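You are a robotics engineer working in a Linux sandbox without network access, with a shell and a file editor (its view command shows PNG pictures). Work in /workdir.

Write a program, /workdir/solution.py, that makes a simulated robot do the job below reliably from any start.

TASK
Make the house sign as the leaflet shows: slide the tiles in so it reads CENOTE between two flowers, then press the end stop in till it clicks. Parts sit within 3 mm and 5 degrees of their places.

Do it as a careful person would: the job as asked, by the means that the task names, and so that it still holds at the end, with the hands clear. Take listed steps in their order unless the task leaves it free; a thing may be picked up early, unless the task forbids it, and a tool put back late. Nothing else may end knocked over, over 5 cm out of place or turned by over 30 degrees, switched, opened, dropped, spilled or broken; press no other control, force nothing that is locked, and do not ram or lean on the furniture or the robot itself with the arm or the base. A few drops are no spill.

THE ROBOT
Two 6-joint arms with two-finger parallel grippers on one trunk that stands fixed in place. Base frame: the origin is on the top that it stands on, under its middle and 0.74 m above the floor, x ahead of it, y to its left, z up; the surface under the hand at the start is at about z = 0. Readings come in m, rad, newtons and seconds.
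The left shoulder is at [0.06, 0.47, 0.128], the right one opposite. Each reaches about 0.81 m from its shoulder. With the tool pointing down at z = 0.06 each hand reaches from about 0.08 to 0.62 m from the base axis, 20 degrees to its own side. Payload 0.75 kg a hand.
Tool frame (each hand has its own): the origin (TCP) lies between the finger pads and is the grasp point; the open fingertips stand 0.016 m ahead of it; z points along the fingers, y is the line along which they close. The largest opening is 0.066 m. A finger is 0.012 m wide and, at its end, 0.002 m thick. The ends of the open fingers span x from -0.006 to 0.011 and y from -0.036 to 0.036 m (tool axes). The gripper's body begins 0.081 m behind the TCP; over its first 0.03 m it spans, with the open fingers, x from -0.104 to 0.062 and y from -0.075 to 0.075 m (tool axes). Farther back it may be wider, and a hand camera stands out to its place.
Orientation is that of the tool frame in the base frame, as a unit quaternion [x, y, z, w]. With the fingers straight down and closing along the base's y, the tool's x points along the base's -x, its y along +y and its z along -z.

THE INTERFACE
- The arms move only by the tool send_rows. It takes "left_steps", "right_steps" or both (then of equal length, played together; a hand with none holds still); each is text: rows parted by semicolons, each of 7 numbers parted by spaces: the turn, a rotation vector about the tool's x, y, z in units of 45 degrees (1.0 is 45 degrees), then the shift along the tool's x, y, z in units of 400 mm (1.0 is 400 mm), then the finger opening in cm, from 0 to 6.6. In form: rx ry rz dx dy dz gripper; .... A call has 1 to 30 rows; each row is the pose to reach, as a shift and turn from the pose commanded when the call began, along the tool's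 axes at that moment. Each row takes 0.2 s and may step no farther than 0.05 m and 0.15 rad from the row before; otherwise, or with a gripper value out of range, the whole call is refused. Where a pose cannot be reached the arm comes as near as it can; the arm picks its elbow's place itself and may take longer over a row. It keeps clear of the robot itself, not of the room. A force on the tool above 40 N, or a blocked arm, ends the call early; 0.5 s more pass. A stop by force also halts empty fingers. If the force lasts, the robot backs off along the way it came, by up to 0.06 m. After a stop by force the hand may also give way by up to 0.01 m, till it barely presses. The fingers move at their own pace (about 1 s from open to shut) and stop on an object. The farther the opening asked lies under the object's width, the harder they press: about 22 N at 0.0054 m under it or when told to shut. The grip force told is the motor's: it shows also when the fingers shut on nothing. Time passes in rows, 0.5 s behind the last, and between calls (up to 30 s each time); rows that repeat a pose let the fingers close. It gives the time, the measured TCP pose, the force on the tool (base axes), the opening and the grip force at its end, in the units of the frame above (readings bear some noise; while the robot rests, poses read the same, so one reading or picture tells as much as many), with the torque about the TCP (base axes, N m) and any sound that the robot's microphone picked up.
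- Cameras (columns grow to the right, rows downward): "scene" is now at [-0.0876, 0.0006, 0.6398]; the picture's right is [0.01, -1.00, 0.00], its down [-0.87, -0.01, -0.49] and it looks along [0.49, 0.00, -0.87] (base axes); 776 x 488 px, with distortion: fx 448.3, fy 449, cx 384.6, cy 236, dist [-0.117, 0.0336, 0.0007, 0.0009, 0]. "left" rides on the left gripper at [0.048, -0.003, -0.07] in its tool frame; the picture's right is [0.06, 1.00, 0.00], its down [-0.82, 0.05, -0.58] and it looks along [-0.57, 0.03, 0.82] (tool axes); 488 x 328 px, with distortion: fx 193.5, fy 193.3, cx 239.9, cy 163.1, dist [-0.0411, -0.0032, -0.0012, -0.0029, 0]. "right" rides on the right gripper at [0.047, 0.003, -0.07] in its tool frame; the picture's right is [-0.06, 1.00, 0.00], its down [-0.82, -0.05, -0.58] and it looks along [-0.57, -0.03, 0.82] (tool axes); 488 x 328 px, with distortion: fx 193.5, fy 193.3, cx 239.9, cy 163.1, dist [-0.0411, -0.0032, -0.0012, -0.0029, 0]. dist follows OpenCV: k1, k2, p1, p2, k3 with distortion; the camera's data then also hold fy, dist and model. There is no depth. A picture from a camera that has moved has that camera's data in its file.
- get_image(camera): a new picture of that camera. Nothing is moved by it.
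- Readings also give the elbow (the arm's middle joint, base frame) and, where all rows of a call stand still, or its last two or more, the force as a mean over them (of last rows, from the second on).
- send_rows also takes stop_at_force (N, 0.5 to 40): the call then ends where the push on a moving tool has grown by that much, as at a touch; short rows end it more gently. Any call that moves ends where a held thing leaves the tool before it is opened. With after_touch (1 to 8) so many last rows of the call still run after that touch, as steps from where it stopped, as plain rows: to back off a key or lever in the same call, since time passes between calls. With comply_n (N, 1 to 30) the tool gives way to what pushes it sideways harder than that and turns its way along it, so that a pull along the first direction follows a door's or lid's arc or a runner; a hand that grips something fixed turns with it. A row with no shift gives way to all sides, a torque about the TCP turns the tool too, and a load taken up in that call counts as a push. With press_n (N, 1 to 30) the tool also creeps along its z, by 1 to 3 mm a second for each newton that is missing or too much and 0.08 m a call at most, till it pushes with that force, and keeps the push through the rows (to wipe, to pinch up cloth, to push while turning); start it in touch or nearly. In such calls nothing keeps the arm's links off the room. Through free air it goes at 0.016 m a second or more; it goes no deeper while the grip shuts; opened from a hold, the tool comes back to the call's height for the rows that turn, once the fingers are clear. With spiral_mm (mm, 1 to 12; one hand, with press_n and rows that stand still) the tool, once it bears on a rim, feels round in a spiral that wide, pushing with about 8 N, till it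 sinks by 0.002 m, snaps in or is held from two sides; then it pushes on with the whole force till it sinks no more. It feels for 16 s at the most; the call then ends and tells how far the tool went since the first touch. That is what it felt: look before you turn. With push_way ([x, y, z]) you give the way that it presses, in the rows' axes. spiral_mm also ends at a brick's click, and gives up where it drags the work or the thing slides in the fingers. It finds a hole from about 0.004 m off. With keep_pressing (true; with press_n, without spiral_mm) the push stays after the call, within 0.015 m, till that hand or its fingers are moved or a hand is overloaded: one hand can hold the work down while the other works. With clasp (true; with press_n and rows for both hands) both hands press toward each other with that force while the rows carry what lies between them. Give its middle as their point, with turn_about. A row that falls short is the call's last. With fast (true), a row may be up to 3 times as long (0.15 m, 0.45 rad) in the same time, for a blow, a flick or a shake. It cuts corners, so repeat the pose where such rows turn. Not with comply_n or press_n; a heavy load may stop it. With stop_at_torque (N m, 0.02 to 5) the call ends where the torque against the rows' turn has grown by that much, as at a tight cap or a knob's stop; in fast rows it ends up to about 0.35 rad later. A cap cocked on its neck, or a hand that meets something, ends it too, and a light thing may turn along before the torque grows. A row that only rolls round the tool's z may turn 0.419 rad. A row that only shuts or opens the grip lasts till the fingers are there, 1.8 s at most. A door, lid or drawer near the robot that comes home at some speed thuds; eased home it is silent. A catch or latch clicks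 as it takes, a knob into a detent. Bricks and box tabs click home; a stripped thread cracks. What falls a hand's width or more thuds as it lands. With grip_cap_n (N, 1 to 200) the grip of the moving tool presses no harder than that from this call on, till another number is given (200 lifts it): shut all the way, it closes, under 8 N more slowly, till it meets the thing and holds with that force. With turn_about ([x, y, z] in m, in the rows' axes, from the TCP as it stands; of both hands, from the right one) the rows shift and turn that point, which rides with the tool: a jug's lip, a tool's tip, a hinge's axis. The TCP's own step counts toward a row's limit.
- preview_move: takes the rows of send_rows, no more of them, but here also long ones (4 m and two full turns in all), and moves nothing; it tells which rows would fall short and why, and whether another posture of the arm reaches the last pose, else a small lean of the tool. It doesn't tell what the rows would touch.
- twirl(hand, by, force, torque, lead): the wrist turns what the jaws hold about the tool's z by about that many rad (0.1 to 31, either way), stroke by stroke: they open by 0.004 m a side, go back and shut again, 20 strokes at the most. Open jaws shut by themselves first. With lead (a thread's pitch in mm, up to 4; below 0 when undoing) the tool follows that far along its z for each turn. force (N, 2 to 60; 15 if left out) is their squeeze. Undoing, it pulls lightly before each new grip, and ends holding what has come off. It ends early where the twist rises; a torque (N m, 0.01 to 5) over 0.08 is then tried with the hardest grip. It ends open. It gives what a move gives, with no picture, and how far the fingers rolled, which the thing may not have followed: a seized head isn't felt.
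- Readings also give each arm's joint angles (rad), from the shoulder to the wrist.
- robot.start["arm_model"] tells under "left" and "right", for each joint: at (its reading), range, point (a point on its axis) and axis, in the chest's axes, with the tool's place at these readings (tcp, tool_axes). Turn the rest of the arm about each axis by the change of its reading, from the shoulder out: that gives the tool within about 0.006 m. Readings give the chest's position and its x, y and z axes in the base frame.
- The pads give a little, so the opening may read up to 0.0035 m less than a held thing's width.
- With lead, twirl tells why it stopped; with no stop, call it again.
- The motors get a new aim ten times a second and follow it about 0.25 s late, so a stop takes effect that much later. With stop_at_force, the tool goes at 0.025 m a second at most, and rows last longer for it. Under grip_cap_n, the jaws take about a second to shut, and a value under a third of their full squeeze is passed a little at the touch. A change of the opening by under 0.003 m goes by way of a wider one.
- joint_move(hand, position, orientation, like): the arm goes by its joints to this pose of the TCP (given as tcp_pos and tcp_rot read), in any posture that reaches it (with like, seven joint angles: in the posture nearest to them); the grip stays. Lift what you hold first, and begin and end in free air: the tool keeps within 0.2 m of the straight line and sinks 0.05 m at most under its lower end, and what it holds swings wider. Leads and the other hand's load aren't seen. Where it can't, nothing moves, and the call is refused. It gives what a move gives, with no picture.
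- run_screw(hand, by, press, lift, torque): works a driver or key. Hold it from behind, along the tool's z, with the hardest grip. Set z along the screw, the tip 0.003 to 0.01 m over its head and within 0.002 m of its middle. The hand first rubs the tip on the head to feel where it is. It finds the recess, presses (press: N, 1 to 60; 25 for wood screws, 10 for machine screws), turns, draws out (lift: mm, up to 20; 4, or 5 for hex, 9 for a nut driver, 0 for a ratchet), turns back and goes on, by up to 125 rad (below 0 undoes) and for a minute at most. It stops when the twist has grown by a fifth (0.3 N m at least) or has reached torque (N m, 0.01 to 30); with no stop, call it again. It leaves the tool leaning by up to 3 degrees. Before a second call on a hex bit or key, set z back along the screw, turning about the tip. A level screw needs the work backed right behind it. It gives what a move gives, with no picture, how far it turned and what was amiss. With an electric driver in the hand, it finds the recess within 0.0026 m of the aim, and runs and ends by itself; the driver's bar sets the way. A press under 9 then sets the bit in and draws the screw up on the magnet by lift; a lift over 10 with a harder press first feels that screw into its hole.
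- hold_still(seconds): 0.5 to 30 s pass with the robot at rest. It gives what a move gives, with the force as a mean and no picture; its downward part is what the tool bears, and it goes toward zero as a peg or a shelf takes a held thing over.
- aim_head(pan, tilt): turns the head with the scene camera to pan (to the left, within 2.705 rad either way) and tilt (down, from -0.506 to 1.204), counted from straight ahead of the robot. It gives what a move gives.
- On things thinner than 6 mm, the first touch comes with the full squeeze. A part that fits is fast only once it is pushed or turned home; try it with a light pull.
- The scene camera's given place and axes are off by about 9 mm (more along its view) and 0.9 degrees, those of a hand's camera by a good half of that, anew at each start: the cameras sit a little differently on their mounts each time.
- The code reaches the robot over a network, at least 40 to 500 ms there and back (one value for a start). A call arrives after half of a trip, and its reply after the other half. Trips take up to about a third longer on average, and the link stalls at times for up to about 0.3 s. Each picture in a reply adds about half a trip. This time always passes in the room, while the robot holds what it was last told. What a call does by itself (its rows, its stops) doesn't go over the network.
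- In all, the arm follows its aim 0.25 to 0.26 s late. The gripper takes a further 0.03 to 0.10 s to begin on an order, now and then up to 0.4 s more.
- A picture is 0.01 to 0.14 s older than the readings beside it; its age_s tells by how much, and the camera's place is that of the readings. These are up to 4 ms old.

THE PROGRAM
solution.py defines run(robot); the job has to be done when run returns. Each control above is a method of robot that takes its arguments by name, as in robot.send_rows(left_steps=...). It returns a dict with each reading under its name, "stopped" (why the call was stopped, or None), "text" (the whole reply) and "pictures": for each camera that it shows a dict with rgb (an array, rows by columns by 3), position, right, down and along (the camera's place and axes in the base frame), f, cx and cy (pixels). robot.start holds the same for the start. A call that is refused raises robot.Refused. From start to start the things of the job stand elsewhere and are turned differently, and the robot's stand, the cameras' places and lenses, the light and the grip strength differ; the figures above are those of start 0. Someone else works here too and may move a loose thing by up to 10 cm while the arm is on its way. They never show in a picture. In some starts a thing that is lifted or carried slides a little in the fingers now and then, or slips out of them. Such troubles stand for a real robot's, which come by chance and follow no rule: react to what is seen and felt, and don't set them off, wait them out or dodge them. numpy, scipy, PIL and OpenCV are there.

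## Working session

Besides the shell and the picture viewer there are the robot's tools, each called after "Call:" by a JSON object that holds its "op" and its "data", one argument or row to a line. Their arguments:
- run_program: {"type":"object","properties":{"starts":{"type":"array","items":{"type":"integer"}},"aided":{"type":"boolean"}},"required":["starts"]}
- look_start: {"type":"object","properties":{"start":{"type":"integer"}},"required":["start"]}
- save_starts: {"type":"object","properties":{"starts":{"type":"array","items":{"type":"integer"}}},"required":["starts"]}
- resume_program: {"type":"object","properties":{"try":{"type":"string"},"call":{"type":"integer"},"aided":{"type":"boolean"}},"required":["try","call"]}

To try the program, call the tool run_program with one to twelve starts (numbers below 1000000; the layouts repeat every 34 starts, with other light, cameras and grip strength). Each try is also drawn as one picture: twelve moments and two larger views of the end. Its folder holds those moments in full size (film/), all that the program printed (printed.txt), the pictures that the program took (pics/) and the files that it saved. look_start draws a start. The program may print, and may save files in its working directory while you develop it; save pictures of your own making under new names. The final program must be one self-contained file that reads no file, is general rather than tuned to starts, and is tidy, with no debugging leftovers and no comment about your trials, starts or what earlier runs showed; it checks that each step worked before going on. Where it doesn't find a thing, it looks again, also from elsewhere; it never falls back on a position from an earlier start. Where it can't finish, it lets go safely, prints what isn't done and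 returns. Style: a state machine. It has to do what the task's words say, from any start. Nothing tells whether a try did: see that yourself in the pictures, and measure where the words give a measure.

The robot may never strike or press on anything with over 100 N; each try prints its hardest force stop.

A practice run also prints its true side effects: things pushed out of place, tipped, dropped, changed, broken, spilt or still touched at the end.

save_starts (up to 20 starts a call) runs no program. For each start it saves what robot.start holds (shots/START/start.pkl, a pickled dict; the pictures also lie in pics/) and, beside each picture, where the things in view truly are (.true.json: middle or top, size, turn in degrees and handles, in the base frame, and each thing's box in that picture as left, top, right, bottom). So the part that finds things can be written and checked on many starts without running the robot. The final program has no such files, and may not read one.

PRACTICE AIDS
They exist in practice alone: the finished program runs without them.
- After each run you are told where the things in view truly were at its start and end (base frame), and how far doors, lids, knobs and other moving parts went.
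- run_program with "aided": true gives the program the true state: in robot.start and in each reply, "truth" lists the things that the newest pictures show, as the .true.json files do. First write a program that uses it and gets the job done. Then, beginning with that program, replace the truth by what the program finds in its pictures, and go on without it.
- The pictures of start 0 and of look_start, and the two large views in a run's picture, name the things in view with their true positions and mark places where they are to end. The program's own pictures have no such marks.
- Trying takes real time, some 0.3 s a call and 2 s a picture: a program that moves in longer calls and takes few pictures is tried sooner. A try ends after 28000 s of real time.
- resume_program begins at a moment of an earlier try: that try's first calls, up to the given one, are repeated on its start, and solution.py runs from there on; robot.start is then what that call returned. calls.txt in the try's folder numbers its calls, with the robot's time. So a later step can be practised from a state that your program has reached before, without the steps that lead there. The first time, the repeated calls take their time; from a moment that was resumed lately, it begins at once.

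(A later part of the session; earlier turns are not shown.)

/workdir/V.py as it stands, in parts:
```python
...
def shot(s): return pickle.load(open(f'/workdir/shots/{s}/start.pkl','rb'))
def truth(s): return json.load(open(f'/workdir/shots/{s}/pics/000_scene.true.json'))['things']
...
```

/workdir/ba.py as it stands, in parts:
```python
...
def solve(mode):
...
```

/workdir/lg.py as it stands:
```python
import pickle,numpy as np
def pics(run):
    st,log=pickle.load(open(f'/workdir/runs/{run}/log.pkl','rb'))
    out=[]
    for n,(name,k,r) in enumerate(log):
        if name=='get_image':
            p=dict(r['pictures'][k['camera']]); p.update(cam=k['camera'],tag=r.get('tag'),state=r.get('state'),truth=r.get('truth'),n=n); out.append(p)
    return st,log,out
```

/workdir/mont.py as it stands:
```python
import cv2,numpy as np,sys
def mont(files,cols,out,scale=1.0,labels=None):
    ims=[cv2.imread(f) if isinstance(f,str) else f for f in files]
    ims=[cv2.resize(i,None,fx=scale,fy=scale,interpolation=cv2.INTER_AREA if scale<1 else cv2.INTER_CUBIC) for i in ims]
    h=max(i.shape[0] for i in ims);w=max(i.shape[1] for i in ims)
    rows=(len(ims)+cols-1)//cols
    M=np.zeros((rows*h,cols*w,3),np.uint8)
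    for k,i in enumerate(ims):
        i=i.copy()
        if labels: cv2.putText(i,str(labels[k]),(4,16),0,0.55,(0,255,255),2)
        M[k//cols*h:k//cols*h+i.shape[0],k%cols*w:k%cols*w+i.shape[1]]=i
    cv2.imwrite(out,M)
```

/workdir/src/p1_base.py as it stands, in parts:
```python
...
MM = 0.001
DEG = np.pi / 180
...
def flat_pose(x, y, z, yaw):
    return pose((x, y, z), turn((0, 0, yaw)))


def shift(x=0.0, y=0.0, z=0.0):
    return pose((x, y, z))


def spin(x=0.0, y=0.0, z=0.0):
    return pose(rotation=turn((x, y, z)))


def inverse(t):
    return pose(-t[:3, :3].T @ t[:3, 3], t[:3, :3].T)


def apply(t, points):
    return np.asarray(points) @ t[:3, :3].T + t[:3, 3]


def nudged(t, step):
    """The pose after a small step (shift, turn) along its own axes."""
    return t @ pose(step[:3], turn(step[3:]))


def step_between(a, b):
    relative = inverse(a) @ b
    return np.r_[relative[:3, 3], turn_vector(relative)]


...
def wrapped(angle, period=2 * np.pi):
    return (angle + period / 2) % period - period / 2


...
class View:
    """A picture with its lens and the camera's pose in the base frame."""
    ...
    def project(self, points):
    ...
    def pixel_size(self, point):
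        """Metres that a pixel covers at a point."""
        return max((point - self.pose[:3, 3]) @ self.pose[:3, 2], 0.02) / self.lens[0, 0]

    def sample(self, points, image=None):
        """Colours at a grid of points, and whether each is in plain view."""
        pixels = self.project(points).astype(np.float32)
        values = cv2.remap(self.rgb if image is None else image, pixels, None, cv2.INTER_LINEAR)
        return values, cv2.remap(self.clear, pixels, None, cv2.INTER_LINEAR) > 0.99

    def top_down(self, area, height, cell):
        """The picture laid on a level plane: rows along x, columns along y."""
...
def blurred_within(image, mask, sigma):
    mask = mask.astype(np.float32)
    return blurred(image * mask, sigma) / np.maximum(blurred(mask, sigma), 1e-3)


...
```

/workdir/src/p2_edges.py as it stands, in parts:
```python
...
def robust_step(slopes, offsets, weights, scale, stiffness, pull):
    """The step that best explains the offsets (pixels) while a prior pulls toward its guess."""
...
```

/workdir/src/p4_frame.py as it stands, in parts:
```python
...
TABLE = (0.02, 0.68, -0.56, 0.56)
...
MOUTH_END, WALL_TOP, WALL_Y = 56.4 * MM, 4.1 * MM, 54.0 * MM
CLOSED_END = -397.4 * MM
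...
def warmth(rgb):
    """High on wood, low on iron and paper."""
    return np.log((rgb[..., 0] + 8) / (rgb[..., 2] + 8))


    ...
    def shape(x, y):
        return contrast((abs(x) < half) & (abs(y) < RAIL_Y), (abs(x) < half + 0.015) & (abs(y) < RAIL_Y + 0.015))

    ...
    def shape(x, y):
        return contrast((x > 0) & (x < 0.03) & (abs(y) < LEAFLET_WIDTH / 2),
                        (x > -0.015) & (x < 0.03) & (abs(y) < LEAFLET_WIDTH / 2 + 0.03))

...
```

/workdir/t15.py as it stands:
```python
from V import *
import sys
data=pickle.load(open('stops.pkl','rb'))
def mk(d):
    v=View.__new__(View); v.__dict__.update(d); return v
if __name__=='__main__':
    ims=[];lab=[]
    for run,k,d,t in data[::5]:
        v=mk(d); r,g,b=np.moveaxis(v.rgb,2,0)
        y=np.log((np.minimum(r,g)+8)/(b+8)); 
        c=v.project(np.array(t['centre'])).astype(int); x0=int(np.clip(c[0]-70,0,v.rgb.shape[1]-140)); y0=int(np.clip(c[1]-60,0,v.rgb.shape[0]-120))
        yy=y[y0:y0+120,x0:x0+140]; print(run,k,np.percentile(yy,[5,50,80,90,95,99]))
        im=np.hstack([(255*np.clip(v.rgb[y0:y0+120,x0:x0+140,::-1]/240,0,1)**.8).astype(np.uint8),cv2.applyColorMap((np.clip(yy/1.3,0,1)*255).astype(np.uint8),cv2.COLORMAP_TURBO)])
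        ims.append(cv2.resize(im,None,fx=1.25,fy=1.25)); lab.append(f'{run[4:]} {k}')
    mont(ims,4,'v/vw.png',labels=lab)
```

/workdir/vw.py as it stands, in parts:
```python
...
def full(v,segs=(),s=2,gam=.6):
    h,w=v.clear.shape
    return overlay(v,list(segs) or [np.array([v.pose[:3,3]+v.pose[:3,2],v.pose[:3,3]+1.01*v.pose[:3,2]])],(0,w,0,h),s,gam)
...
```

View /workdir/v/vw.png

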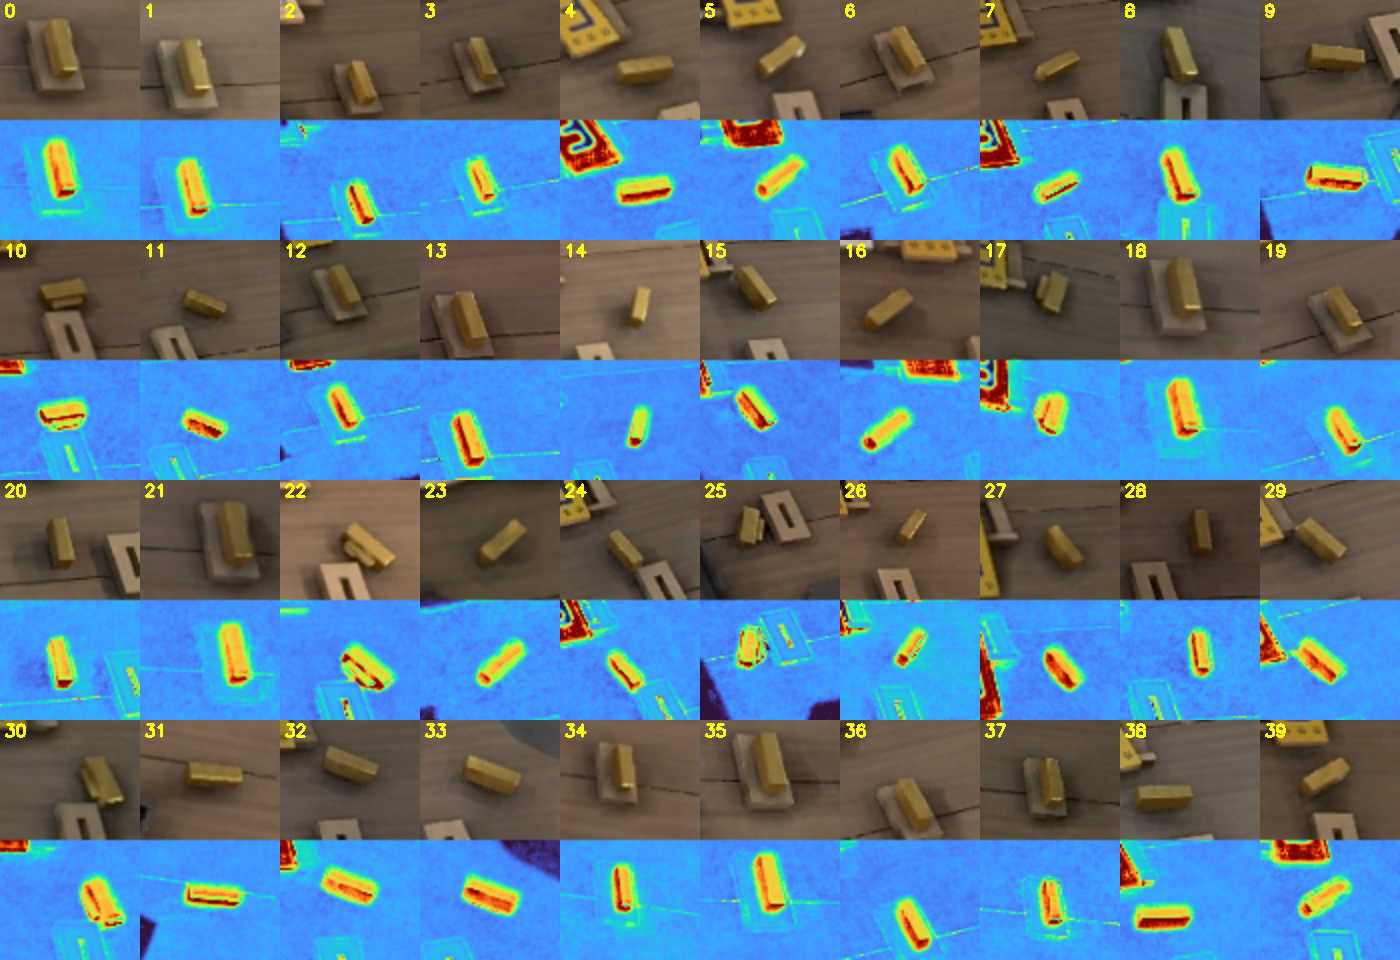

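```bash
cd /workdir && export OMP_NUM_THREADS=1 && cat > src/p45_stop.py <<'EOF'


# ---------------------------------------------------------------- the end stop
# Its pose is that of its body's middle: x across its thickness, y along it, z away from the tongue.

def box(*ranges):
    return np.array(list(itertools.product(*ranges))) * MM


STOP_BODY, STOP_TONGUE = box((-7, 7), (-24, 24), (-9, 9)), box((-2.5, 2.5), (-14.5, 14.5), (-17, -9))
STOP_CORNERS = np.r_[STOP_BODY, STOP_TONGUE]
STANDING, LYING = shift(z=17 * MM), shift(z=7 * MM) @ spin(y=np.pi / 2)
UPSIDE_DOWN, ON_END = shift(z=9 * MM) @ spin(y=np.pi), shift(z=24 * MM) @ spin(x=np.pi / 2)


def brassiness(rgb):
    """One on brass, nothing on wood, iron and paper."""
    yellow = np.log((rgb[..., :2].min(-1) + 8) / (rgb[..., 2] + 8))
    return np.clip((yellow - np.clip(np.median(yellow), 0.15, 0.3) - 0.1) / 0.3, 0, 1)


def outside_stop(view, stop, pixels):
    """How many pixels each lies outside the stop's silhouette."""
    distances = []
    for corners in (STOP_BODY, STOP_TONGUE):
        hull = cv2.convexHull(view.project(apply(stop, corners)).astype(np.float32) + 1e-3 * STOP_BODY[:, :2].astype(np.float32))[:, 0]
        normals = (np.roll(hull, -1, 0) - hull)[:, ::-1] * (1, -1)
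        normals = normals / (np.linalg.norm(normals, axis=1)[:, None] + 1e-9)
        distances.append((pixels @ normals.T - (hull * normals).sum(1)).max(1))
    return np.minimum(*distances)


def fit_stop(view, brass, guess, spread, blurs=(4, 1.5, 0.5)):
    """Aligns the stop's silhouette with the brass in a picture; spread is along and about the guess's axes.

    Gives the pose, the likeness (to 1) and the share in view.
    """
    stop, stiffness = guess, np.diag(1 / np.array(spread) ** 2)
    pixel = view.pixel_size(guess[:3, 3])
    for blur in np.maximum(np.array(blurs) * MM / pixel, 0.8):
        outline = view.project(apply(stop, STOP_CORNERS))
        low = np.maximum(outline.min(0) - 3 * blur - 3, 0).astype(int)
        high = np.minimum(outline.max(0) + 3 * blur + 4, brass.shape[::-1]).astype(int)
        if (high - low < 5).any():
            return stop, 0.0, 0.0
        stride = max(1, int(blur))
        window = np.s_[low[1]:high[1]:stride, low[0]:high[0]:stride]
        pixels = np.moveaxis(np.mgrid[window][::-1], 0, -1)
        clear = view.clear[window] > 0

        def smooth(image):
            return blurred_within(image.astype(np.float32), clear, blur / stride)[clear]

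        def drawn(place):
            return np.clip(0.5 - outside_stop(view, place, pixels.reshape(-1, 2)).reshape(clear.shape) / (1.5 * stride), 0, 1)

        seen = smooth(cv2.blur(brass, (stride, stride))[window])
        for _ in range(6):
            wanted = smooth(drawn(stop))
            if wanted.sum() < 5:
                return stop, 0.0, 0.0
            steps = np.repeat([0.2 * blur * pixel, 10 * blur * pixel], 3)
            slopes = np.stack([smooth(drawn(nudged(stop, step))) - wanted for step in np.diag(steps)], 1) / steps
            weights = np.full(len(seen), 0.15 * stride ** 2 / blur ** 2)
            step = robust_step(slopes, seen - wanted, weights, 0.4, stiffness, step_between(stop, guess))[0]
            stop = nudged(stop, step)
            if np.linalg.norm(step / steps) < 0.3:
                break
    near = outside_stop(view, stop, pixels[clear]) < 4 * MM / pixel
    likeness = 1 - ((seen - wanted)[near] ** 2).sum() / (wanted ** 2).sum()
    return stop, likeness, wanted.sum() * stride ** 2 / max(cv2.contourArea(cv2.convexHull(outline.astype(np.float32))), 1)
EOF
cat > t17.py <<'EOF'
from t15 import *
for run,k,d,t in data:
    v=mk(d); b=brassiness(v.rgb); best=None
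    ly=t['tilt']>45
    for yaw in (0,90,180,270):
        g=flat_pose(*t['centre'][:2],t['foot_top_z'][0],(t['yaw']+yaw)*DEG)@(LYING if ly else STANDING)
        t0=time.time(); f=fit_stop(v,b,g,[.01]*3+([10*DEG,1*DEG,1*DEG] if ly else [1*DEG,1*DEG,10*DEG])); dt=time.time()-t0
        if best is None or f[1]>best[1][1]: best=(yaw,f,g)
    yaw,f,g=best
    print(run[4:],k,yaw,'%.3f %.2f'%f[1:],(f[0][:3,3]-g[:3,3])/MM,step_between(g,f[0])[3:]/DEG,'%.2f'%dt)
EOF
python t17.py
```

```text
start4 241 180 0.995 0.99 [12.26 -0.08 -4.34] [0.04 1.45 1.54] 0.05
start4 243 180 0.974 0.99 [13.1   2.55 -6.92] [-0.04  1.67  0.86] 0.06
start4 245 0 0.986 0.97 [ 9.31  2.54 -6.21] [0.14 2.71 1.66] 0.06
start4 247 0 0.995 0.99 [ 8.77  0.75 -4.97] [0.11 1.34 1.25] 0.05
start4 250 180 0.990 1.00 [ 9.81 -1.74 -4.81] [-0.09 -0.07  1.44] 0.05
start4 252 0 0.986 0.96 [ 9.99  2.17 -3.96] [ 0.47 -1.03  1.3 ] 0.06
start4 254 0 0.984 0.99 [10.3   3.34 -5.56] [ 0.44 -1.1   0.15] 0.07
start4 257 0 0.998 1.00 [11.16 -1.09 -3.22] [ 0.1  -0.3   1.65] 0.07
start4 259 0 0.984 0.99 [12.37 -2.57 -4.22] [ 0.23 -0.25  3.68] 0.04
start22 268 0 0.981 0.95 [ 3.19 -3.27 -3.54] [-0.46 -0.24 -0.2 ] 0.06
start22 270 0 0.965 0.93 [ 4.67 -2.34 -5.97] [-1.24 -0.3   0.27] 0.06
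start22 272 0 0.973 0.95 [ 3.61  0.26 -6.6 ] [0.17 0.4  0.04] 0.06
start22 274 0 0.978 0.95 [ 1.62 -1.11 -5.55] [0.18 0.13 0.16] 0.06
start22 277 0 0.966 0.93 [ 2.02 -3.09 -2.29] [0.27 0.69 0.48] 0.06
start22 279 0 0.990 0.97 [ 2.78 -2.23 -3.66] [-0.36 -0.04 -0.41] 0.08
start22 281 0 0.989 0.55 [ 1.88 -2.99 -3.87] [ 0.48  0.46 -0.38] 0.07
start22 284 0 0.986 0.66 [ 3.86 -1.8  -1.74] [-0.27  0.52  0.52] 0.07
start22 286 0 0.975 0.98 [ 6.47 -5.98 -3.75] [-0.06 -0.18  0.03] 0.04
start0 257 0 0.995 0.99 [-9.83  3.77 -2.23] [-0.23  0.22  0.68] 0.05
start0 259 0 0.973 0.98 [-5.94  0.57 -9.38] [-0.02 -1.9   0.8 ] 0.06
start0 261 0 0.981 0.99 [-4.86  5.4  -7.15] [ 0.02 -0.16  0.21] 0.06
start0 263 180 0.991 0.99 [-8.44  5.25 -2.86] [ 0.   -0.32  0.75] 0.04
start0 265 180 0.986 0.99 [-9.93  4.86 -3.51] [-0.21  0.66  0.32] 0.04
start0 268 180 0.992 0.98 [-11.75   4.39  -2.92] [ 1.56  3.13 -0.51] 0.05
start0 270 0 0.991 0.78 [-11.56   2.99  -2.98] [-0.82 -0.18  0.51] 0.07
start0 273 180 0.983 0.97 [-11.32   6.23  -5.5 ] [ 0.18 -0.09 -0.22] 0.06
start0 276 0 0.986 0.99 [ -1.    -3.74 -12.09] [-0.13  0.01 -0.46] 0.04
start12 252 0 0.995 1.00 [ 1.63 -2.91 -3.01] [ 0.28 -0.3   0.36] 0.05
start12 254 0 0.954 0.99 [ 3.58 -4.21 -6.16] [-0.18 -1.94 -0.18] 0.06
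start12 256 180 0.972 1.00 [ 2.98 -1.43 -4.96] [ 0.29 -0.55  0.57] 0.06
start12 258 180 0.989 0.99 [ 1.57 -1.5  -3.66] [0.38 0.39 0.85] 0.05
start12 260 0 0.978 0.99 [ 1.09 -2.43 -2.4 ] [ 0.66 -0.16 -0.23] 0.05
start12 263 180 0.980 0.99 [ 2.17 -2.62 -3.3 ] [-0.17  2.58  0.52] 0.06
start12 265 180 0.993 0.85 [-1.02 -0.1  -2.12] [ 0.1  -0.39  0.78] 0.07
start12 267 180 0.980 1.00 [-3.93  4.51  8.31] [ 0.08 -0.27  1.78] 0.03
start10 361 180 0.978 0.96 [ 3.93  4.49 -4.26] [-29.45   0.5    0.09] 0.06
start10 364 180 0.974 0.95 [ 3.62  3.52 -3.46] [-28.68   0.39  -0.13] 0.06
start10 366 180 0.970 0.95 [ 5.32  1.97 -2.37] [-28.85   0.42   0.53] 0.07
start10 368 180 0.982 0.97 [ 6.11  2.56 -3.61] [-28.74  -0.22  -0.49] 0.06
start10 370 180 0.970 0.95 [ 6.3   4.74 -3.05] [-30.19   0.04  -0.11] 0.06
start10 372 180 0.993 0.89 [ 4.38  4.88 -4.31] [-29.6   -0.49   0.45] 0.07
start10 375 180 0.980 0.65 [ 3.72  1.3  -4.86] [-27.53   0.05   0.12] 0.08
start10 378 180 0.986 0.89 [ 5.78  2.87 -2.84] [-29.84  -0.08   0.15] 0.08
start10 380 180 0.954 1.00 [2.31 4.08 2.5 ] [-22.39  -0.12  -0.15] 0.04
start17 263 0 0.982 0.96 [-1.68 -2.7  -1.73] [-1.26 -0.22  0.32] 0.06
start17 265 0 0.963 0.93 [-0.21 -5.45 -6.25] [-0.86 -0.09 -0.09] 0.06
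start17 267 0 0.973 0.94 [ 1.6  -3.39 -5.44] [-0.28 -0.01 -0.19] 0.06
start17 269 0 0.988 0.96 [-0.25 -1.64 -4.79] [-0.43  0.32  0.34] 0.05
start17 271 0 0.951 0.95 [-1.9  -2.18 -1.92] [-0.2   0.98  0.54] 0.06
start17 274 0 0.994 0.97 [-1.64 -4.   -3.12] [-0.13  0.56 -0.34] 0.08
start17 276 0 0.984 0.60 [-6.54 -2.09 -0.44] [-0.74  0.07 -0.79] 0.07
start17 279 0 0.981 0.76 [-0.61 -1.44 -2.  ] [0.5  0.28 0.3 ] 0.07
start17 282 0 0.976 0.96 [ 0.93 -4.6  -1.61] [-3.69 -0.01 -0.14] 0.04
start25 278 0 0.985 0.96 [-6.35  4.2  -3.52] [-0.06 -0.25  0.05] 0.06
start25 280 0 0.970 0.93 [-7.96  4.7  -3.64] [-0.17  0.23 -0.07] 0.06
start25 282 0 0.984 0.95 [-8.97  3.2  -4.91] [1.37 0.58 0.03] 0.06
start25 285 0 0.983 0.98 [-5.52  4.33  1.38] [1.77 0.45 0.03] 0.05
start25 287 0 0.971 0.97 [-6.2   2.97 -0.66] [1.26 0.57 0.36] 0.06
start25 289 0 0.986 0.97 [-7.05  3.24 -4.14] [0.5  0.27 0.02] 0.07
start25 291 0 0.988 0.92 [-7.03  4.46 -2.46] [ 1.2   0.32 -0.65] 0.07
start25 294 0 0.993 0.57 [-10.23   4.93  -0.97] [0.61 0.68 0.21] 0.07
start25 296 0 0.955 0.95 [-7.25  3.8   2.04] [ 1.82 -0.08 -0.13] 0.04
start30 277 180 0.979 0.95 [-0.87 -2.66 -3.53] [7.38 0.07 0.03] 0.06
start30 279 180 0.972 0.94 [-2.8  -2.65 -5.19] [6.46 0.17 0.26] 0.06
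start30 282 180 0.953 0.92 [-2.91 -4.47 -5.12] [ 7.83  0.08 -0.05] 0.06
start30 284 180 0.979 0.96 [-0.98 -4.02 -2.08] [ 5.45 -0.24 -0.03] 0.05
start30 286 180 0.967 0.93 [ 0.86 -3.47 -3.68] [ 6.03  1.08 -0.45] 0.05
start30 288 180 0.988 0.97 [-1.84 -1.14 -3.73] [ 6.5  -1.43 -0.45] 0.07
start30 290 180 0.984 0.98 [-1.67 -3.98 -0.45] [ 5.19 -0.1   0.03] 0.03
start15 235 180 0.983 0.99 [ 1.4   1.5  -4.25] [0.29 1.37 0.61] 0.04
start15 237 180 0.986 0.99 [-1.68  1.09 -7.31] [-0.07  1.31  0.22] 0.06
start15 240 180 0.971 0.98 [-1.43 -3.58 -7.88] [-0.15 -1.48  0.62] 0.05
start15 242 180 0.994 1.00 [ 2.39 -2.12 -4.03] [ 0.01 -0.18  0.6 ] 0.04
start15 244 0 0.981 0.98 [ 3.44  0.14 -3.2 ] [ 0.19 -0.33  0.8 ] 0.04
start15 246 180 0.990 0.98 [ 1.79 -0.54 -2.17] [0.39 1.84 0.32] 0.05
start15 249 180 0.994 1.00 [ 1.2  -0.37 -2.47] [0.94 0.18 0.24] 0.06
start15 252 0 0.989 0.99 [ 2.62 -0.39 -2.36] [ 0.66 -0.06  0.33] 0.06
start15 254 180 0.984 0.99 [ 4.35 -3.8  -3.46] [-0.07 -0.11  0.84] 0.03
```

```bash
cd /workdir && export OMP_NUM_THREADS=1 && cat > t18.py <<'EOF'
from t15 import *
import V as VV
G=fit_stop.__globals__
def setp(p):
    a,b,top,bot,c,ta,tb,tl=p
    B=box((-a,a),(-b,b),(-bot,top)); S=np.sign(B)
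    G['STOP_BODY']=np.concatenate([B-c*MM*S*(1-np.eye(3)[k]) for k in range(3)])
    G['STOP_TONGUE']=box((-ta,ta),(-tb,tb),(-tl,-5))
def outside(view, stop, pixels):
    distances = []
    for corners in (G['STOP_BODY'], G['STOP_TONGUE']):
        hull = cv2.convexHull(view.project(apply(stop, corners)).astype(np.float32))[:, 0]
        normals = (np.roll(hull, -1, 0) - hull)[:, ::-1] * (1, -1)
        normals = normals / (np.linalg.norm(normals, axis=1)[:, None] + 1e-9)
        distances.append((pixels @ normals.T - (hull * normals).sum(1)).max(1))
    return np.minimum(*distances)
G['outside_stop']=outside
items=[]
for run,k,d,t in data:
    v=mk(d)
    if v.rgb.shape[0]>400: continue
    b=brassiness(v.rgb); best=None; ly=t['tilt']>45
    for yaw in (0,90,180,270):
        g=flat_pose(*t['centre'][:2],t['foot_top_z'][0],(t['yaw']+yaw)*DEG)@(LYING if ly else STANDING)
        sp=[1*MM,.02,.02,10*DEG,.5*DEG,.5*DEG] if ly else [.02,.02,1*MM,.5*DEG,.5*DEG,10*DEG]
        f=fit_stop(v,b,g,sp)
        if best is None or f[1]>best[1][1]: best=(yaw,f,g)
    o=v.project(apply(best[1][0],STOP_CORNERS)); lo=np.maximum(o.min(0)-6,0).astype(int); hi=np.minimum(o.max(0)+7,b.shape[::-1]).astype(int)
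    w=np.s_[lo[1]:hi[1],lo[0]:hi[0]]; px=np.moveaxis(np.mgrid[w][::-1],0,-1); cl=v.clear[w]>0
    items.append([v,b[w][cl],px[cl],best[1][0],best[2],np.array(sp),run,k])
p=np.array([7,24,9,9,.5,2.5,14.5,17.]); 
def dr(it,P): return 1/(1+np.exp(np.clip(outside(it[0],P,it[2])/.6,-30,30)))
for n in range(12):
    H=np.zeros((8,8)); g=np.zeros(8); tot=0; keep=[]
    for it in items:
        setp(p); P=it[3]; w0=dr(it,P); r=it[1]-w0; st=np.repeat([1e-4,3e-3],3)
        A=np.stack([dr(it,nudged(P,s))-w0 for s in np.diag(st)],1)/st; B=[]
        for e in np.eye(8): setp(p+.1*e); B.append((dr(it,P)-w0)/.1)
        B=np.array(B).T; W=.5/(1+(r/.4)**2); K=np.diag(1/it[5]**2); pull=step_between(P,it[4])
        AA=(A.T*W)@A+K; AB=(A.T*W)@B; a=(A.T*W)@r+K@pull
        H+=(B.T*W)@B-AB.T@np.linalg.solve(AA,AB); g+=(B.T*W)@r-AB.T@np.linalg.solve(AA,a); keep.append((AA,AB,a)); tot+=(r**2).sum()/w0.sum()
    H[2,2]+=1e6; dp=np.linalg.solve(H+np.eye(8),g); p=p+dp
    for it,(AA,AB,a) in zip(items,keep): it[3]=nudged(it[3],np.linalg.solve(AA,a-AB@dp))
    print(n,p,'%.4f'%(tot/len(items)))
print(np.array([(it[3][2,3]-it[4][2,3])/MM for it in items]))
setp(p); ims=[]
for it in items[::4]:
    v=it[0]; im=np.zeros(v.clear.shape); px=it[2]; im[px[:,1],px[:,0]]=it[1]-dr(it,it[3]); c=v.project(it[3][:3,3]).astype(int); x0=int(np.clip(c[0]-60,0,488-120)); y0=int(np.clip(c[1]-60,0,328-120))
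    ims.append(cv2.resize(np.hstack([(255*np.clip(v.rgb[y0:y0+120,x0:x0+120,::-1]/240,0,1)**.7).astype(np.uint8),cv2.cvtColor((128+127*im[y0:y0+120,x0:x0+120]).astype(np.uint8),cv2.COLOR_GRAY2BGR)]),None,fx=1.45,fy=1.45))
mont(ims,4,'v/vw.png')
EOF
python t18.py
```

```text
0 [ 6.87 23.62  9.    8.94  0.95  1.65 14.76 17.05] 0.0288
1 [ 6.86 23.55  9.    8.87  1.07  1.23 15.08 17.14] 0.0259
2 [ 6.85 23.52  9.    8.79  1.09  0.91 15.35 17.22] 0.0248
3 [ 6.84 23.5   9.    8.72  1.09  0.68 15.56 17.29] 0.0242
4 [ 6.83 23.49  9.    8.66  1.07  0.51 15.73 17.33] 0.0239
5 [ 6.82 23.48  9.    8.62  1.06  0.38 15.85 17.37] 0.0237
6 [ 6.82 23.47  9.    8.58  1.04  0.29 15.95 17.4 ] 0.0235
7 [ 6.82 23.46  9.    8.56  1.03  0.22 16.01 17.42] 0.0235
8 [ 6.81 23.46  9.    8.54  1.03  0.18 16.06 17.43] 0.0234
9 [ 6.81 23.46  9.    8.53  1.02  0.15 16.09 17.44] 0.0234
10 [ 6.81 23.45  9.    8.52  1.02  0.13 16.12 17.45] 0.0234
11 [ 6.81 23.45  9.    8.52  1.02  0.11 16.13 17.45] 0.0234
[ 0.04 -0.9  -0.67  0.12 -0.16 -1.17 -1.54 -0.3   0.27 -0.52 -0.52 -0.42  0.07  0.14 -0.98 -0.14  1.49 -1.46 -0.56  1.1   0.59  0.55 -0.18 -1.1   0.88 -0.44 -0.09  0.69  0.64 -0.3   0.18 -0.06  0.04
 -0.02 -0.04  0.4   0.   -1.19  0.48  0.87 -0.77 -0.58 -0.11  0.25  0.68 -0.13 -0.21  0.26 -0.13 -0.14  1.28  0.21 -0.53  0.21 -0.04  0.46 -0.5  -0.13  0.78 -0.02  0.26  0.26 -0.6  -0.34  0.48  0.37
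  0.89  0.22  0.23]
```

View /workdir/v/vw.png

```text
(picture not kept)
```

```bash
cd /workdir && export OMP_NUM_THREADS=1 && cat > t19.py <<'EOF'
from t15 import *
ims=[];lab=[]
for run,k,d,t in data:
    if (run[4:],k) in [('start17',274),('start25',289),('start25',291),('start22',279),('start22',284),('start4',252)]:
        v=mk(d); b=brassiness(v.rgb); n,l,s,c=cv2.connectedComponentsWithStats((b>.7).astype(np.uint8))
        p=v.project(np.array(t['centre'])); i=1+np.argmin(np.linalg.norm(c[1:]-p,axis=1)+1e3*(s[1:,4]<500)); c=c[i].astype(int)
        x0=int(np.clip(c[0]-75,0,488-150)); y0=int(np.clip(c[1]-60,0,328-120))
        ims.append(cv2.resize((255*np.clip(v.rgb[y0:y0+120,x0:x0+150,::-1]/190,0,1)**.8).astype(np.uint8),None,fx=3,fy=3,interpolation=cv2.INTER_CUBIC)); lab.append(f'{run[4:]} {k}')
mont(ims,3,'v/vw.png',labels=lab)
EOF
python t19.py
```

```text
(no output)
```

View /workdir/v/vw.png

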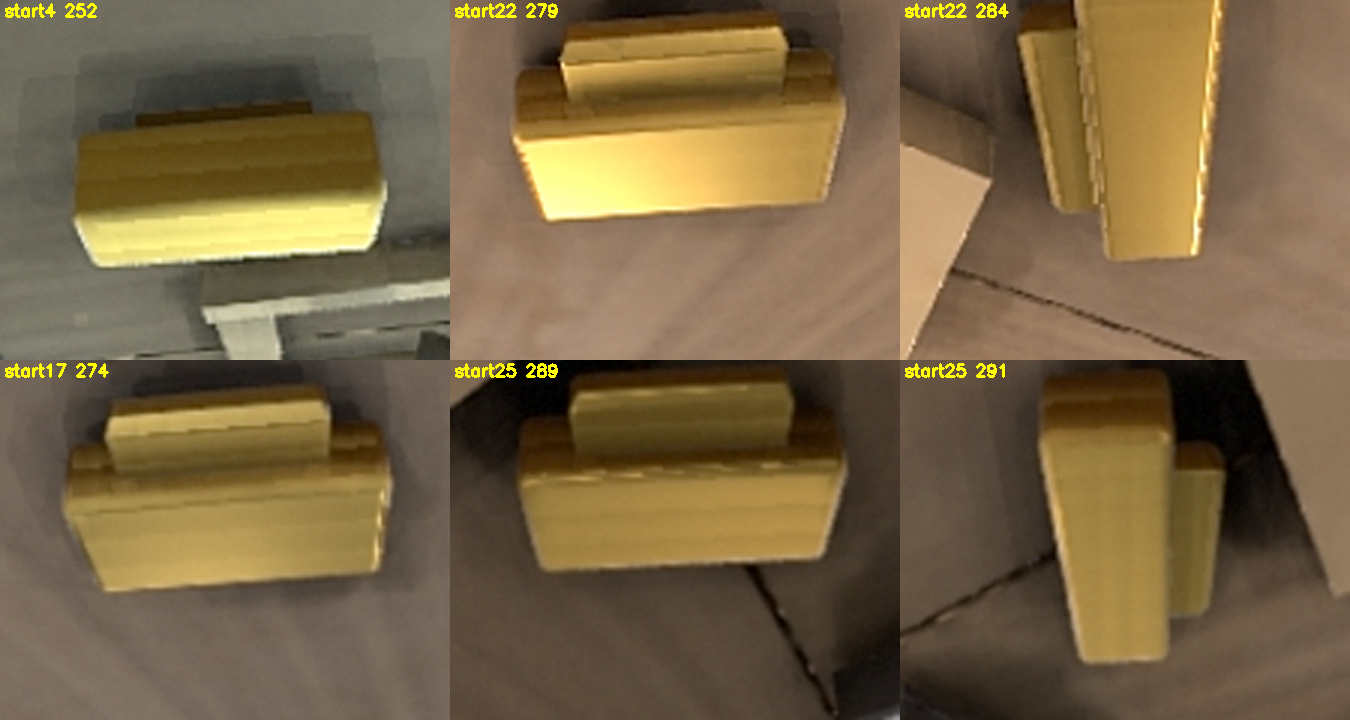

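```bash
cd /workdir && export OMP_NUM_THREADS=1 && python - <<'EOF'
s=open('t18.py').read()
s=s.replace("G['STOP_TONGUE']=box((-ta,ta),(-tb,tb),(-tl,-5))","G['STOP_TONGUE']=np.r_[box((-2.3,2.3),(-tb,tb),(1.5-tl,-5)),box((-ta,ta),(1-tb,tb-1),(-tl,))]")
s=s.replace("p=np.array([7,24,9,9,.5,2.5,14.5,17.])","p=np.array([6.8,23.5,9,8.6,1,1.3,14.7,17.])").replace("range(12)","range(6)")
s=s.replace("H[2,2]+=1e6","H[2,2]+=1e6; H[5,5]+=1e6")
open('t18.py','w').write(s)
EOF
python t18.py | head -6
```

```text
0 [ 6.84 23.53  9.    8.81  1.24  1.3  14.88 17.11] 0.0390
1 [ 6.85 23.58  9.    8.81  1.24  1.3  15.06 17.09] 0.0264
2 [ 6.85 23.56  9.    8.74  1.17  1.3  15.17 17.03] 0.0239
3 [ 6.84 23.54  9.    8.68  1.12  1.3  15.23 16.98] 0.0235
4 [ 6.83 23.52  9.    8.63  1.08  1.3  15.27 16.96] 0.0234
5 [ 6.83 23.51  9.    8.6   1.05  1.3  15.29 16.95] 0.0233
```

```bash
cd /workdir && export OMP_NUM_THREADS=1 && python - <<'EOF'
s=open('src/p45_stop.py').read()
a=s.index('STOP_BODY, STOP_TONGUE =');b=s.index('def brassiness')
s=s[:a]+'''STOP_BODY = np.r_[box((-6.8, 6.8), (-22.4, 22.4), (-7.6, 7.9)), box((-5.7, 5.7), (-23.5, 23.5), (-7.6, 7.9)),
                  box((-5.7, 5.7), (-22.4, 22.4), (-8.7, 9))]
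STOP_TONGUE = np.r_[box((-2.3, 2.3), (-15, 15), (-15.5, -8)), box((-1.3, 1.3), (-14, 14), (-17,))]
STOP_CORNERS = np.r_[STOP_BODY, STOP_TONGUE]
STOP_SIZE, TONGUE_DEPTH = np.array([14, 48, 18]) * MM, 8 * MM
STANDING, LYING = shift(z=17 * MM), shift(z=7 * MM) @ spin(y=np.pi / 2)
UPSIDE_DOWN, ON_END = shift(z=9 * MM) @ spin(y=np.pi), shift(z=24 * MM) @ spin(x=np.pi / 2)
SEATED = shift(z=9 * MM)


'''+s[b:]
s=s.replace(".astype(np.float32) + 1e-3 * STOP_BODY[:, :2].astype(np.float32))[:, 0]",".astype(np.float32))[:, 0]")
s+='''

def find_stop(view, area):
    """The end stop's pose within an area, however it rests there, or None."""
    brass = brassiness(view.rgb)
    points = view.top_down(area, 15 * MM, 2 * MM)[0]
    seen, clear = view.sample(points, brass)
    blobs, count = ndimage.label(ndimage.binary_opening((seen > 0.6) & clear, iterations=2))
    fits = []
    for blob in (points[blobs == number] for number in range(1, count + 1)):
        if not 80 < len(blob) < 700:
            continue
        x, y = np.linalg.eigh(np.cov(blob[:, :2].T))[1][:, 0]
        for attitude, turns, height, doubt in ((STANDING, (0, 40, -40), 2 * MM, 0), (LYING, (0, 180, 40, 220, -40, 140), 0, 0),
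                                               (UPSIDE_DOWN, (0,), 0, 0.02), (ON_END, (0, 90, 180, 270), 0, 0.02)):
            spread = np.ravel([(0.02, 0.02, 3 * MM), (3 * DEG, 3 * DEG, 40 * DEG)] @ np.abs(attitude[:3, :3]))
            for turned in turns:
                guess = flat_pose(*blob.mean(0)[:2], height, np.arctan2(y, x) + turned * DEG) @ attitude
                stop, likeness, share = fit_stop(view, brass, guess, spread)
                if likeness > 0.85 and share > 0.5:
                    fits.append((likeness - doubt, stop))
    return max(fits, key=lambda fit: fit[0])[1] if fits else None


def find_room(view, frame):
    """A grid of points on the table, and how far each lies from anything that stands on it."""
    points, colours, clear = view.top_down(TABLE, 5 * MM, 4 * MM)
    warm, light = ndimage.median_filter(warmth(colours), 3), np.log(colours.mean(2) + 8)
    taken = ~clear | (abs(warm - np.median(warm[clear])) > 0.15) | (light - ndimage.median_filter(light, 25) > 0.2)
    x, y, _ = np.moveaxis(apply(inverse(frame), points), -1, 0)
    taken |= (CLOSED_END < x) & (x < MOUTH_END) & (abs(y) < WALL_Y)
    return points, 4 * MM * ndimage.distance_transform_edt(~taken)
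'''
open('src/p45_stop.py','w').write(s)
EOF
cat > t20.py <<'EOF'
from t15 import *
def desc(S,t):
    if S is None: return 'NONE'
    up=S[2,:3]; k=np.argmax(abs(up)); att={0:'lying',1:'onend',2:'stand' if up[2]>0 else 'upside'}[k]
    ok=(att=='lying')==(t['tilt']>45) and att in('lying','stand')
    zc=t['foot_top_z'][0]+(.007 if t['tilt']>45 else .017)
    return '%s %s tilt %.1f/%d dz %.1f dxy %.0f yaw %.0f'%(att,'' if ok else 'WRONG',np.degrees(np.arccos(abs(up[k]))),t['tilt'],(S[2,3]-zc)/MM,np.linalg.norm(S[:2,3]-t['centre'][:2])/MM, wrapped(np.degrees(np.arctan2(-S[0,1],S[1,1]))-t['yaw'],180))
if sys.argv[1]=='h':
  for run,k,d,t in data:
    v=mk(d); x,y=t['centre'][:2]; t0=time.time(); S=find_stop(v,(x-.15,x+.15,y-.15,y+.15) if v.rgb.shape[0]<400 else TABLE); print(run[4:],k,desc(S,t),'%.1f'%(time.time()-t0))
else:
  for s in range(0,40):
    v=View(shot(s)['pictures']['scene']); t=[t for t in truth(s) if 'stop' in t['name']][0]; t0=time.time(); S=find_stop(v,TABLE); print(s,desc(S,t),'%.1f'%(time.time()-t0))
EOF
(python t20.py h > o1.txt & python t20.py s > o2.txt; wait; paste -d'|' <(head -40 o1.txt) <(tail -n +41 o1.txt); cat o2.txt | paste -d'|' - -)
```

```text
start4 241 stand  tilt 0.6/0 dz 0.4 dxy 9 yaw 2 0.8|start10 372 lying  tilt 1.9/90 dz 0.1 dxy 8 yaw 29 1.3
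start4 243 stand  tilt 3.5/0 dz -0.8 dxy 10 yaw 0 0.9|start10 375 lying  tilt 2.8/90 dz -2.1 dxy 5 yaw 29 1.4
start4 245 stand  tilt 5.1/0 dz -0.2 dxy 10 yaw 2 0.9|start10 378 lying  tilt 0.7/90 dz 0.7 dxy 5 yaw 30 1.3
start4 247 stand  tilt 0.7/0 dz 0.1 dxy 11 yaw 1 0.7|start10 380 lying  tilt 1.6/90 dz 2.4 dxy 5 yaw 23 2.8
start4 250 stand  tilt 0.2/0 dz -0.0 dxy 10 yaw 1 0.7|start17 263 lying  tilt 2.1/90 dz 2.4 dxy 2 yaw 2 1.0
start4 252 stand  tilt 1.6/0 dz -0.9 dxy 7 yaw 2 1.0|start17 265 lying  tilt 2.4/90 dz -1.9 dxy 4 yaw 2 1.0
start4 254 stand  tilt 3.4/0 dz -1.0 dxy 9 yaw -0 1.0|start17 267 lying  tilt 1.2/90 dz -0.8 dxy 3 yaw 0 1.1
start4 257 stand  tilt 0.4/0 dz -0.2 dxy 11 yaw 2 1.0|start17 269 lying  tilt 1.8/90 dz -0.2 dxy 3 yaw -0 0.9
start4 259 stand  tilt 0.8/0 dz 3.0 dxy 8 yaw 1 2.2|start17 271 lying  tilt 3.7/90 dz 2.0 dxy 3 yaw 0 0.9
start22 268 lying  tilt 2.7/90 dz 0.7 dxy 3 yaw -1 0.9|start17 274 lying  tilt 0.5/90 dz 0.6 dxy 2 yaw 1 1.4
start22 270 lying  tilt 2.7/90 dz -1.2 dxy 4 yaw 1 0.9|start17 276 lying  tilt 3.9/90 dz 0.9 dxy 6 yaw 1 1.2
start22 272 lying  tilt 2.0/90 dz -1.4 dxy 3 yaw -0 1.0|start17 279 lying  tilt 0.9/90 dz 0.3 dxy 2 yaw -0 1.1
start22 274 lying  tilt 2.8/90 dz -0.5 dxy 4 yaw -0 0.9|start17 282 lying  tilt 0.6/90 dz 1.1 dxy 3 yaw 6 1.2
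start22 277 lying  tilt 0.8/90 dz 1.4 dxy 4 yaw -0 0.9|start25 278 lying  tilt 1.2/90 dz 0.8 dxy 8 yaw -1 0.8
start22 279 lying  tilt 1.5/90 dz 0.0 dxy 1 yaw -0 1.3|start25 280 lying  tilt 0.4/90 dz 0.5 dxy 8 yaw -0 1.0
start22 281 lying  tilt 1.5/90 dz -1.8 dxy 4 yaw -0 1.1|start25 282 lying  tilt 2.8/90 dz -0.9 dxy 7 yaw -2 0.9
start22 284 lying  tilt 0.4/90 dz 0.2 dxy 5 yaw 0 1.1|start25 285 lying  tilt 2.2/90 dz 4.7 dxy 7 yaw -1 0.8
start22 286 lying  tilt 2.4/90 dz 0.3 dxy 5 yaw -3 1.8|start25 287 lying  tilt 3.1/90 dz 1.4 dxy 8 yaw -1 0.8
start0 257 stand  tilt 4.8/0 dz 1.8 dxy 11 yaw 0 0.8|start25 289 lying  tilt 1.2/90 dz -0.6 dxy 8 yaw -2 1.2
start0 259 stand  tilt 5.3/0 dz -3.1 dxy 8 yaw 1 0.9|start25 291 lying  tilt 0.8/90 dz -0.0 dxy 6 yaw -1 1.0
start0 261 stand  tilt 1.4/0 dz -2.0 dxy 8 yaw 0 0.8|start25 294 lying  tilt 1.4/90 dz 0.1 dxy 11 yaw -1 1.0
start0 263 stand  tilt 2.7/0 dz 2.3 dxy 9 yaw 0 0.8|start25 296 lying  tilt 1.8/90 dz 0.8 dxy 8 yaw -1 2.8
start0 265 stand  tilt 1.1/0 dz 1.8 dxy 8 yaw 0 0.9|start30 277 lying  tilt 1.5/90 dz 1.5 dxy 4 yaw -7 0.8
start0 268 stand  tilt 3.2/0 dz 0.5 dxy 13 yaw -0 1.2|start30 279 lying  tilt 1.3/90 dz -1.0 dxy 3 yaw -7 0.9
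start0 270 stand  tilt 1.8/0 dz 0.2 dxy 14 yaw 1 1.1|start30 282 lying  tilt 0.9/90 dz 0.1 dxy 3 yaw -8 1.0
start0 273 stand  tilt 3.3/0 dz 0.1 dxy 8 yaw -1 1.0|start30 284 lying  tilt 1.7/90 dz 2.2 dxy 3 yaw -6 0.9
start0 276 stand  tilt 1.5/0 dz -2.0 dxy 7 yaw 1 1.7|start30 286 lying  tilt 2.7/90 dz 1.0 dxy 4 yaw -6 0.9
start12 252 stand  tilt 3.5/0 dz 1.2 dxy 2 yaw 0 0.8|start30 288 lying  tilt 1.6/90 dz 0.3 dxy 4 yaw -7 1.2
start12 254 stand  tilt 7.6/0 dz -0.2 dxy 3 yaw -0 1.0|start30 290 lying  tilt 2.1/90 dz 1.8 dxy 4 yaw -5 1.7
start12 256 stand  tilt 1.9/0 dz 0.5 dxy 3 yaw 1 1.0|start15 235 stand  tilt 0.8/0 dz 1.5 dxy 3 yaw 1 0.9
start12 258 stand  tilt 4.2/0 dz 1.2 dxy 4 yaw 1 0.9|start15 237 stand  tilt 2.7/0 dz -0.4 dxy 2 yaw 0 1.0
start12 260 stand  tilt 4.2/0 dz 1.3 dxy 4 yaw -1 0.9|start15 240 stand  tilt 4.8/0 dz 0.2 dxy 2 yaw 1 0.9
start12 263 stand  tilt 5.4/0 dz -0.1 dxy 2 yaw 2 1.3|start15 242 stand  tilt 3.0/0 dz 1.1 dxy 2 yaw 1 0.8
start12 265 stand  tilt 0.7/0 dz 0.6 dxy 3 yaw 1 1.1|start15 244 stand  tilt 1.4/0 dz 2.2 dxy 1 yaw 1 0.9
start12 267 lying WRONG tilt 0.5/0 dz -13.9 dxy 11 yaw -0 2.6|start15 246 stand  tilt 1.1/0 dz 1.6 dxy 5 yaw 0 1.2
start10 361 lying  tilt 3.3/90 dz -0.0 dxy 7 yaw 29 1.0|start15 249 stand  tilt 1.5/0 dz 1.1 dxy 5 yaw 0 1.1
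start10 364 lying  tilt 0.3/90 dz 0.5 dxy 6 yaw 30 0.9|start15 252 stand  tilt 1.2/0 dz 1.0 dxy 2 yaw 0 1.1
start10 366 lying  tilt 4.0/90 dz 1.6 dxy 6 yaw 29 0.9|start15 254 stand  tilt 1.0/0 dz 1.8 dxy 1 yaw 2 3.1
start10 368 lying  tilt 1.6/90 dz 0.3 dxy 6 yaw 29 0.9|
start10 370 lying  tilt 0.6/90 dz 1.3 dxy 6 yaw 30 1.0|
0 stand  tilt 2.0/0 dz -1.5 dxy 13 yaw 1 1.7|1 stand  tilt 0.8/0 dz -2.8 dxy 20 yaw -0 1.6
2 lying WRONG tilt 1.1/0 dz -13.1 dxy 26 yaw -1 1.5|3 lying WRONG tilt 1.1/0 dz -13.8 dxy 11 yaw 0 2.6
4 stand  tilt 2.5/0 dz 3.3 dxy 16 yaw -2 1.4|5 stand  tilt 2.5/0 dz 3.1 dxy 4 yaw 3 2.8
6 lying WRONG tilt 1.4/0 dz -12.9 dxy 16 yaw 1 1.2|7 stand  tilt 1.8/0 dz 3.0 dxy 11 yaw -4 2.3
8 stand  tilt 1.3/7 dz 1.5 dxy 12 yaw 4 1.1|9 stand  tilt 1.8/0 dz 3.2 dxy 2 yaw 2 3.2
10 lying  tilt 1.7/90 dz 1.7 dxy 12 yaw 19 1.3|11 stand  tilt 1.6/0 dz 2.9 dxy 17 yaw 1 1.0
12 stand  tilt 2.5/0 dz -1.5 dxy 17 yaw 5 1.1|13 stand  tilt 2.6/0 dz -2.5 dxy 32 yaw 1 2.3
14 stand  tilt 2.0/0 dz 2.1 dxy 12 yaw 1 1.1|15 stand  tilt 1.1/0 dz 1.9 dxy 21 yaw 2 1.1
16 stand  tilt 2.4/0 dz 2.3 dxy 31 yaw -0 1.2|17 lying  tilt 1.0/90 dz 0.3 dxy 11 yaw 4 2.9
18 stand  tilt 1.6/0 dz -2.1 dxy 13 yaw 3 1.8|19 stand  tilt 2.3/0 dz -1.7 dxy 16 yaw -0 2.8
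20 stand  tilt 1.6/0 dz 2.0 dxy 14 yaw 4 1.2|21 stand  tilt 1.9/0 dz -1.2 dxy 21 yaw 2 1.3
22 lying  tilt 2.4/90 dz 1.7 dxy 14 yaw -4 1.1|23 stand  tilt 3.5/0 dz 3.4 dxy 7 yaw -4 1.2
24 stand  tilt 0.4/7 dz 2.4 dxy 18 yaw 5 2.9|25 lying  tilt 1.9/90 dz 1.1 dxy 30 yaw 1 2.3
26 onend WRONG tilt 2.5/0 dz 7.8 dxy 11 yaw -63 1.3|27 stand  tilt 2.4/0 dz 2.9 dxy 16 yaw 4 1.1
28 stand  tilt 1.4/0 dz 2.5 dxy 9 yaw 3 2.5|29 stand  tilt 0.7/7 dz 2.7 dxy 15 yaw -2 3.0
30 lying  tilt 2.2/90 dz 3.0 dxy 28 yaw -6 1.2|31 stand  tilt 2.4/0 dz 4.1 dxy 3 yaw -0 1.2
32 stand  tilt 0.7/0 dz 3.5 dxy 13 yaw 1 2.1|33 stand  tilt 1.3/0 dz 3.2 dxy 3 yaw 1 0.5
34 lying WRONG tilt 1.0/0 dz -13.3 dxy 18 yaw 1 0.5|35 stand  tilt 3.7/0 dz -0.7 dxy 15 yaw 2 2.8
36 stand  tilt 3.6/0 dz -1.0 dxy 28 yaw 3 2.9|37 lying WRONG tilt 0.8/0 dz -13.1 dxy 3 yaw 2 1.1
38 stand  tilt 1.7/0 dz 1.5 dxy 38 yaw 3 1.1|39 stand  tilt 2.3/0 dz 2.8 dxy 12 yaw 4 1.6
```

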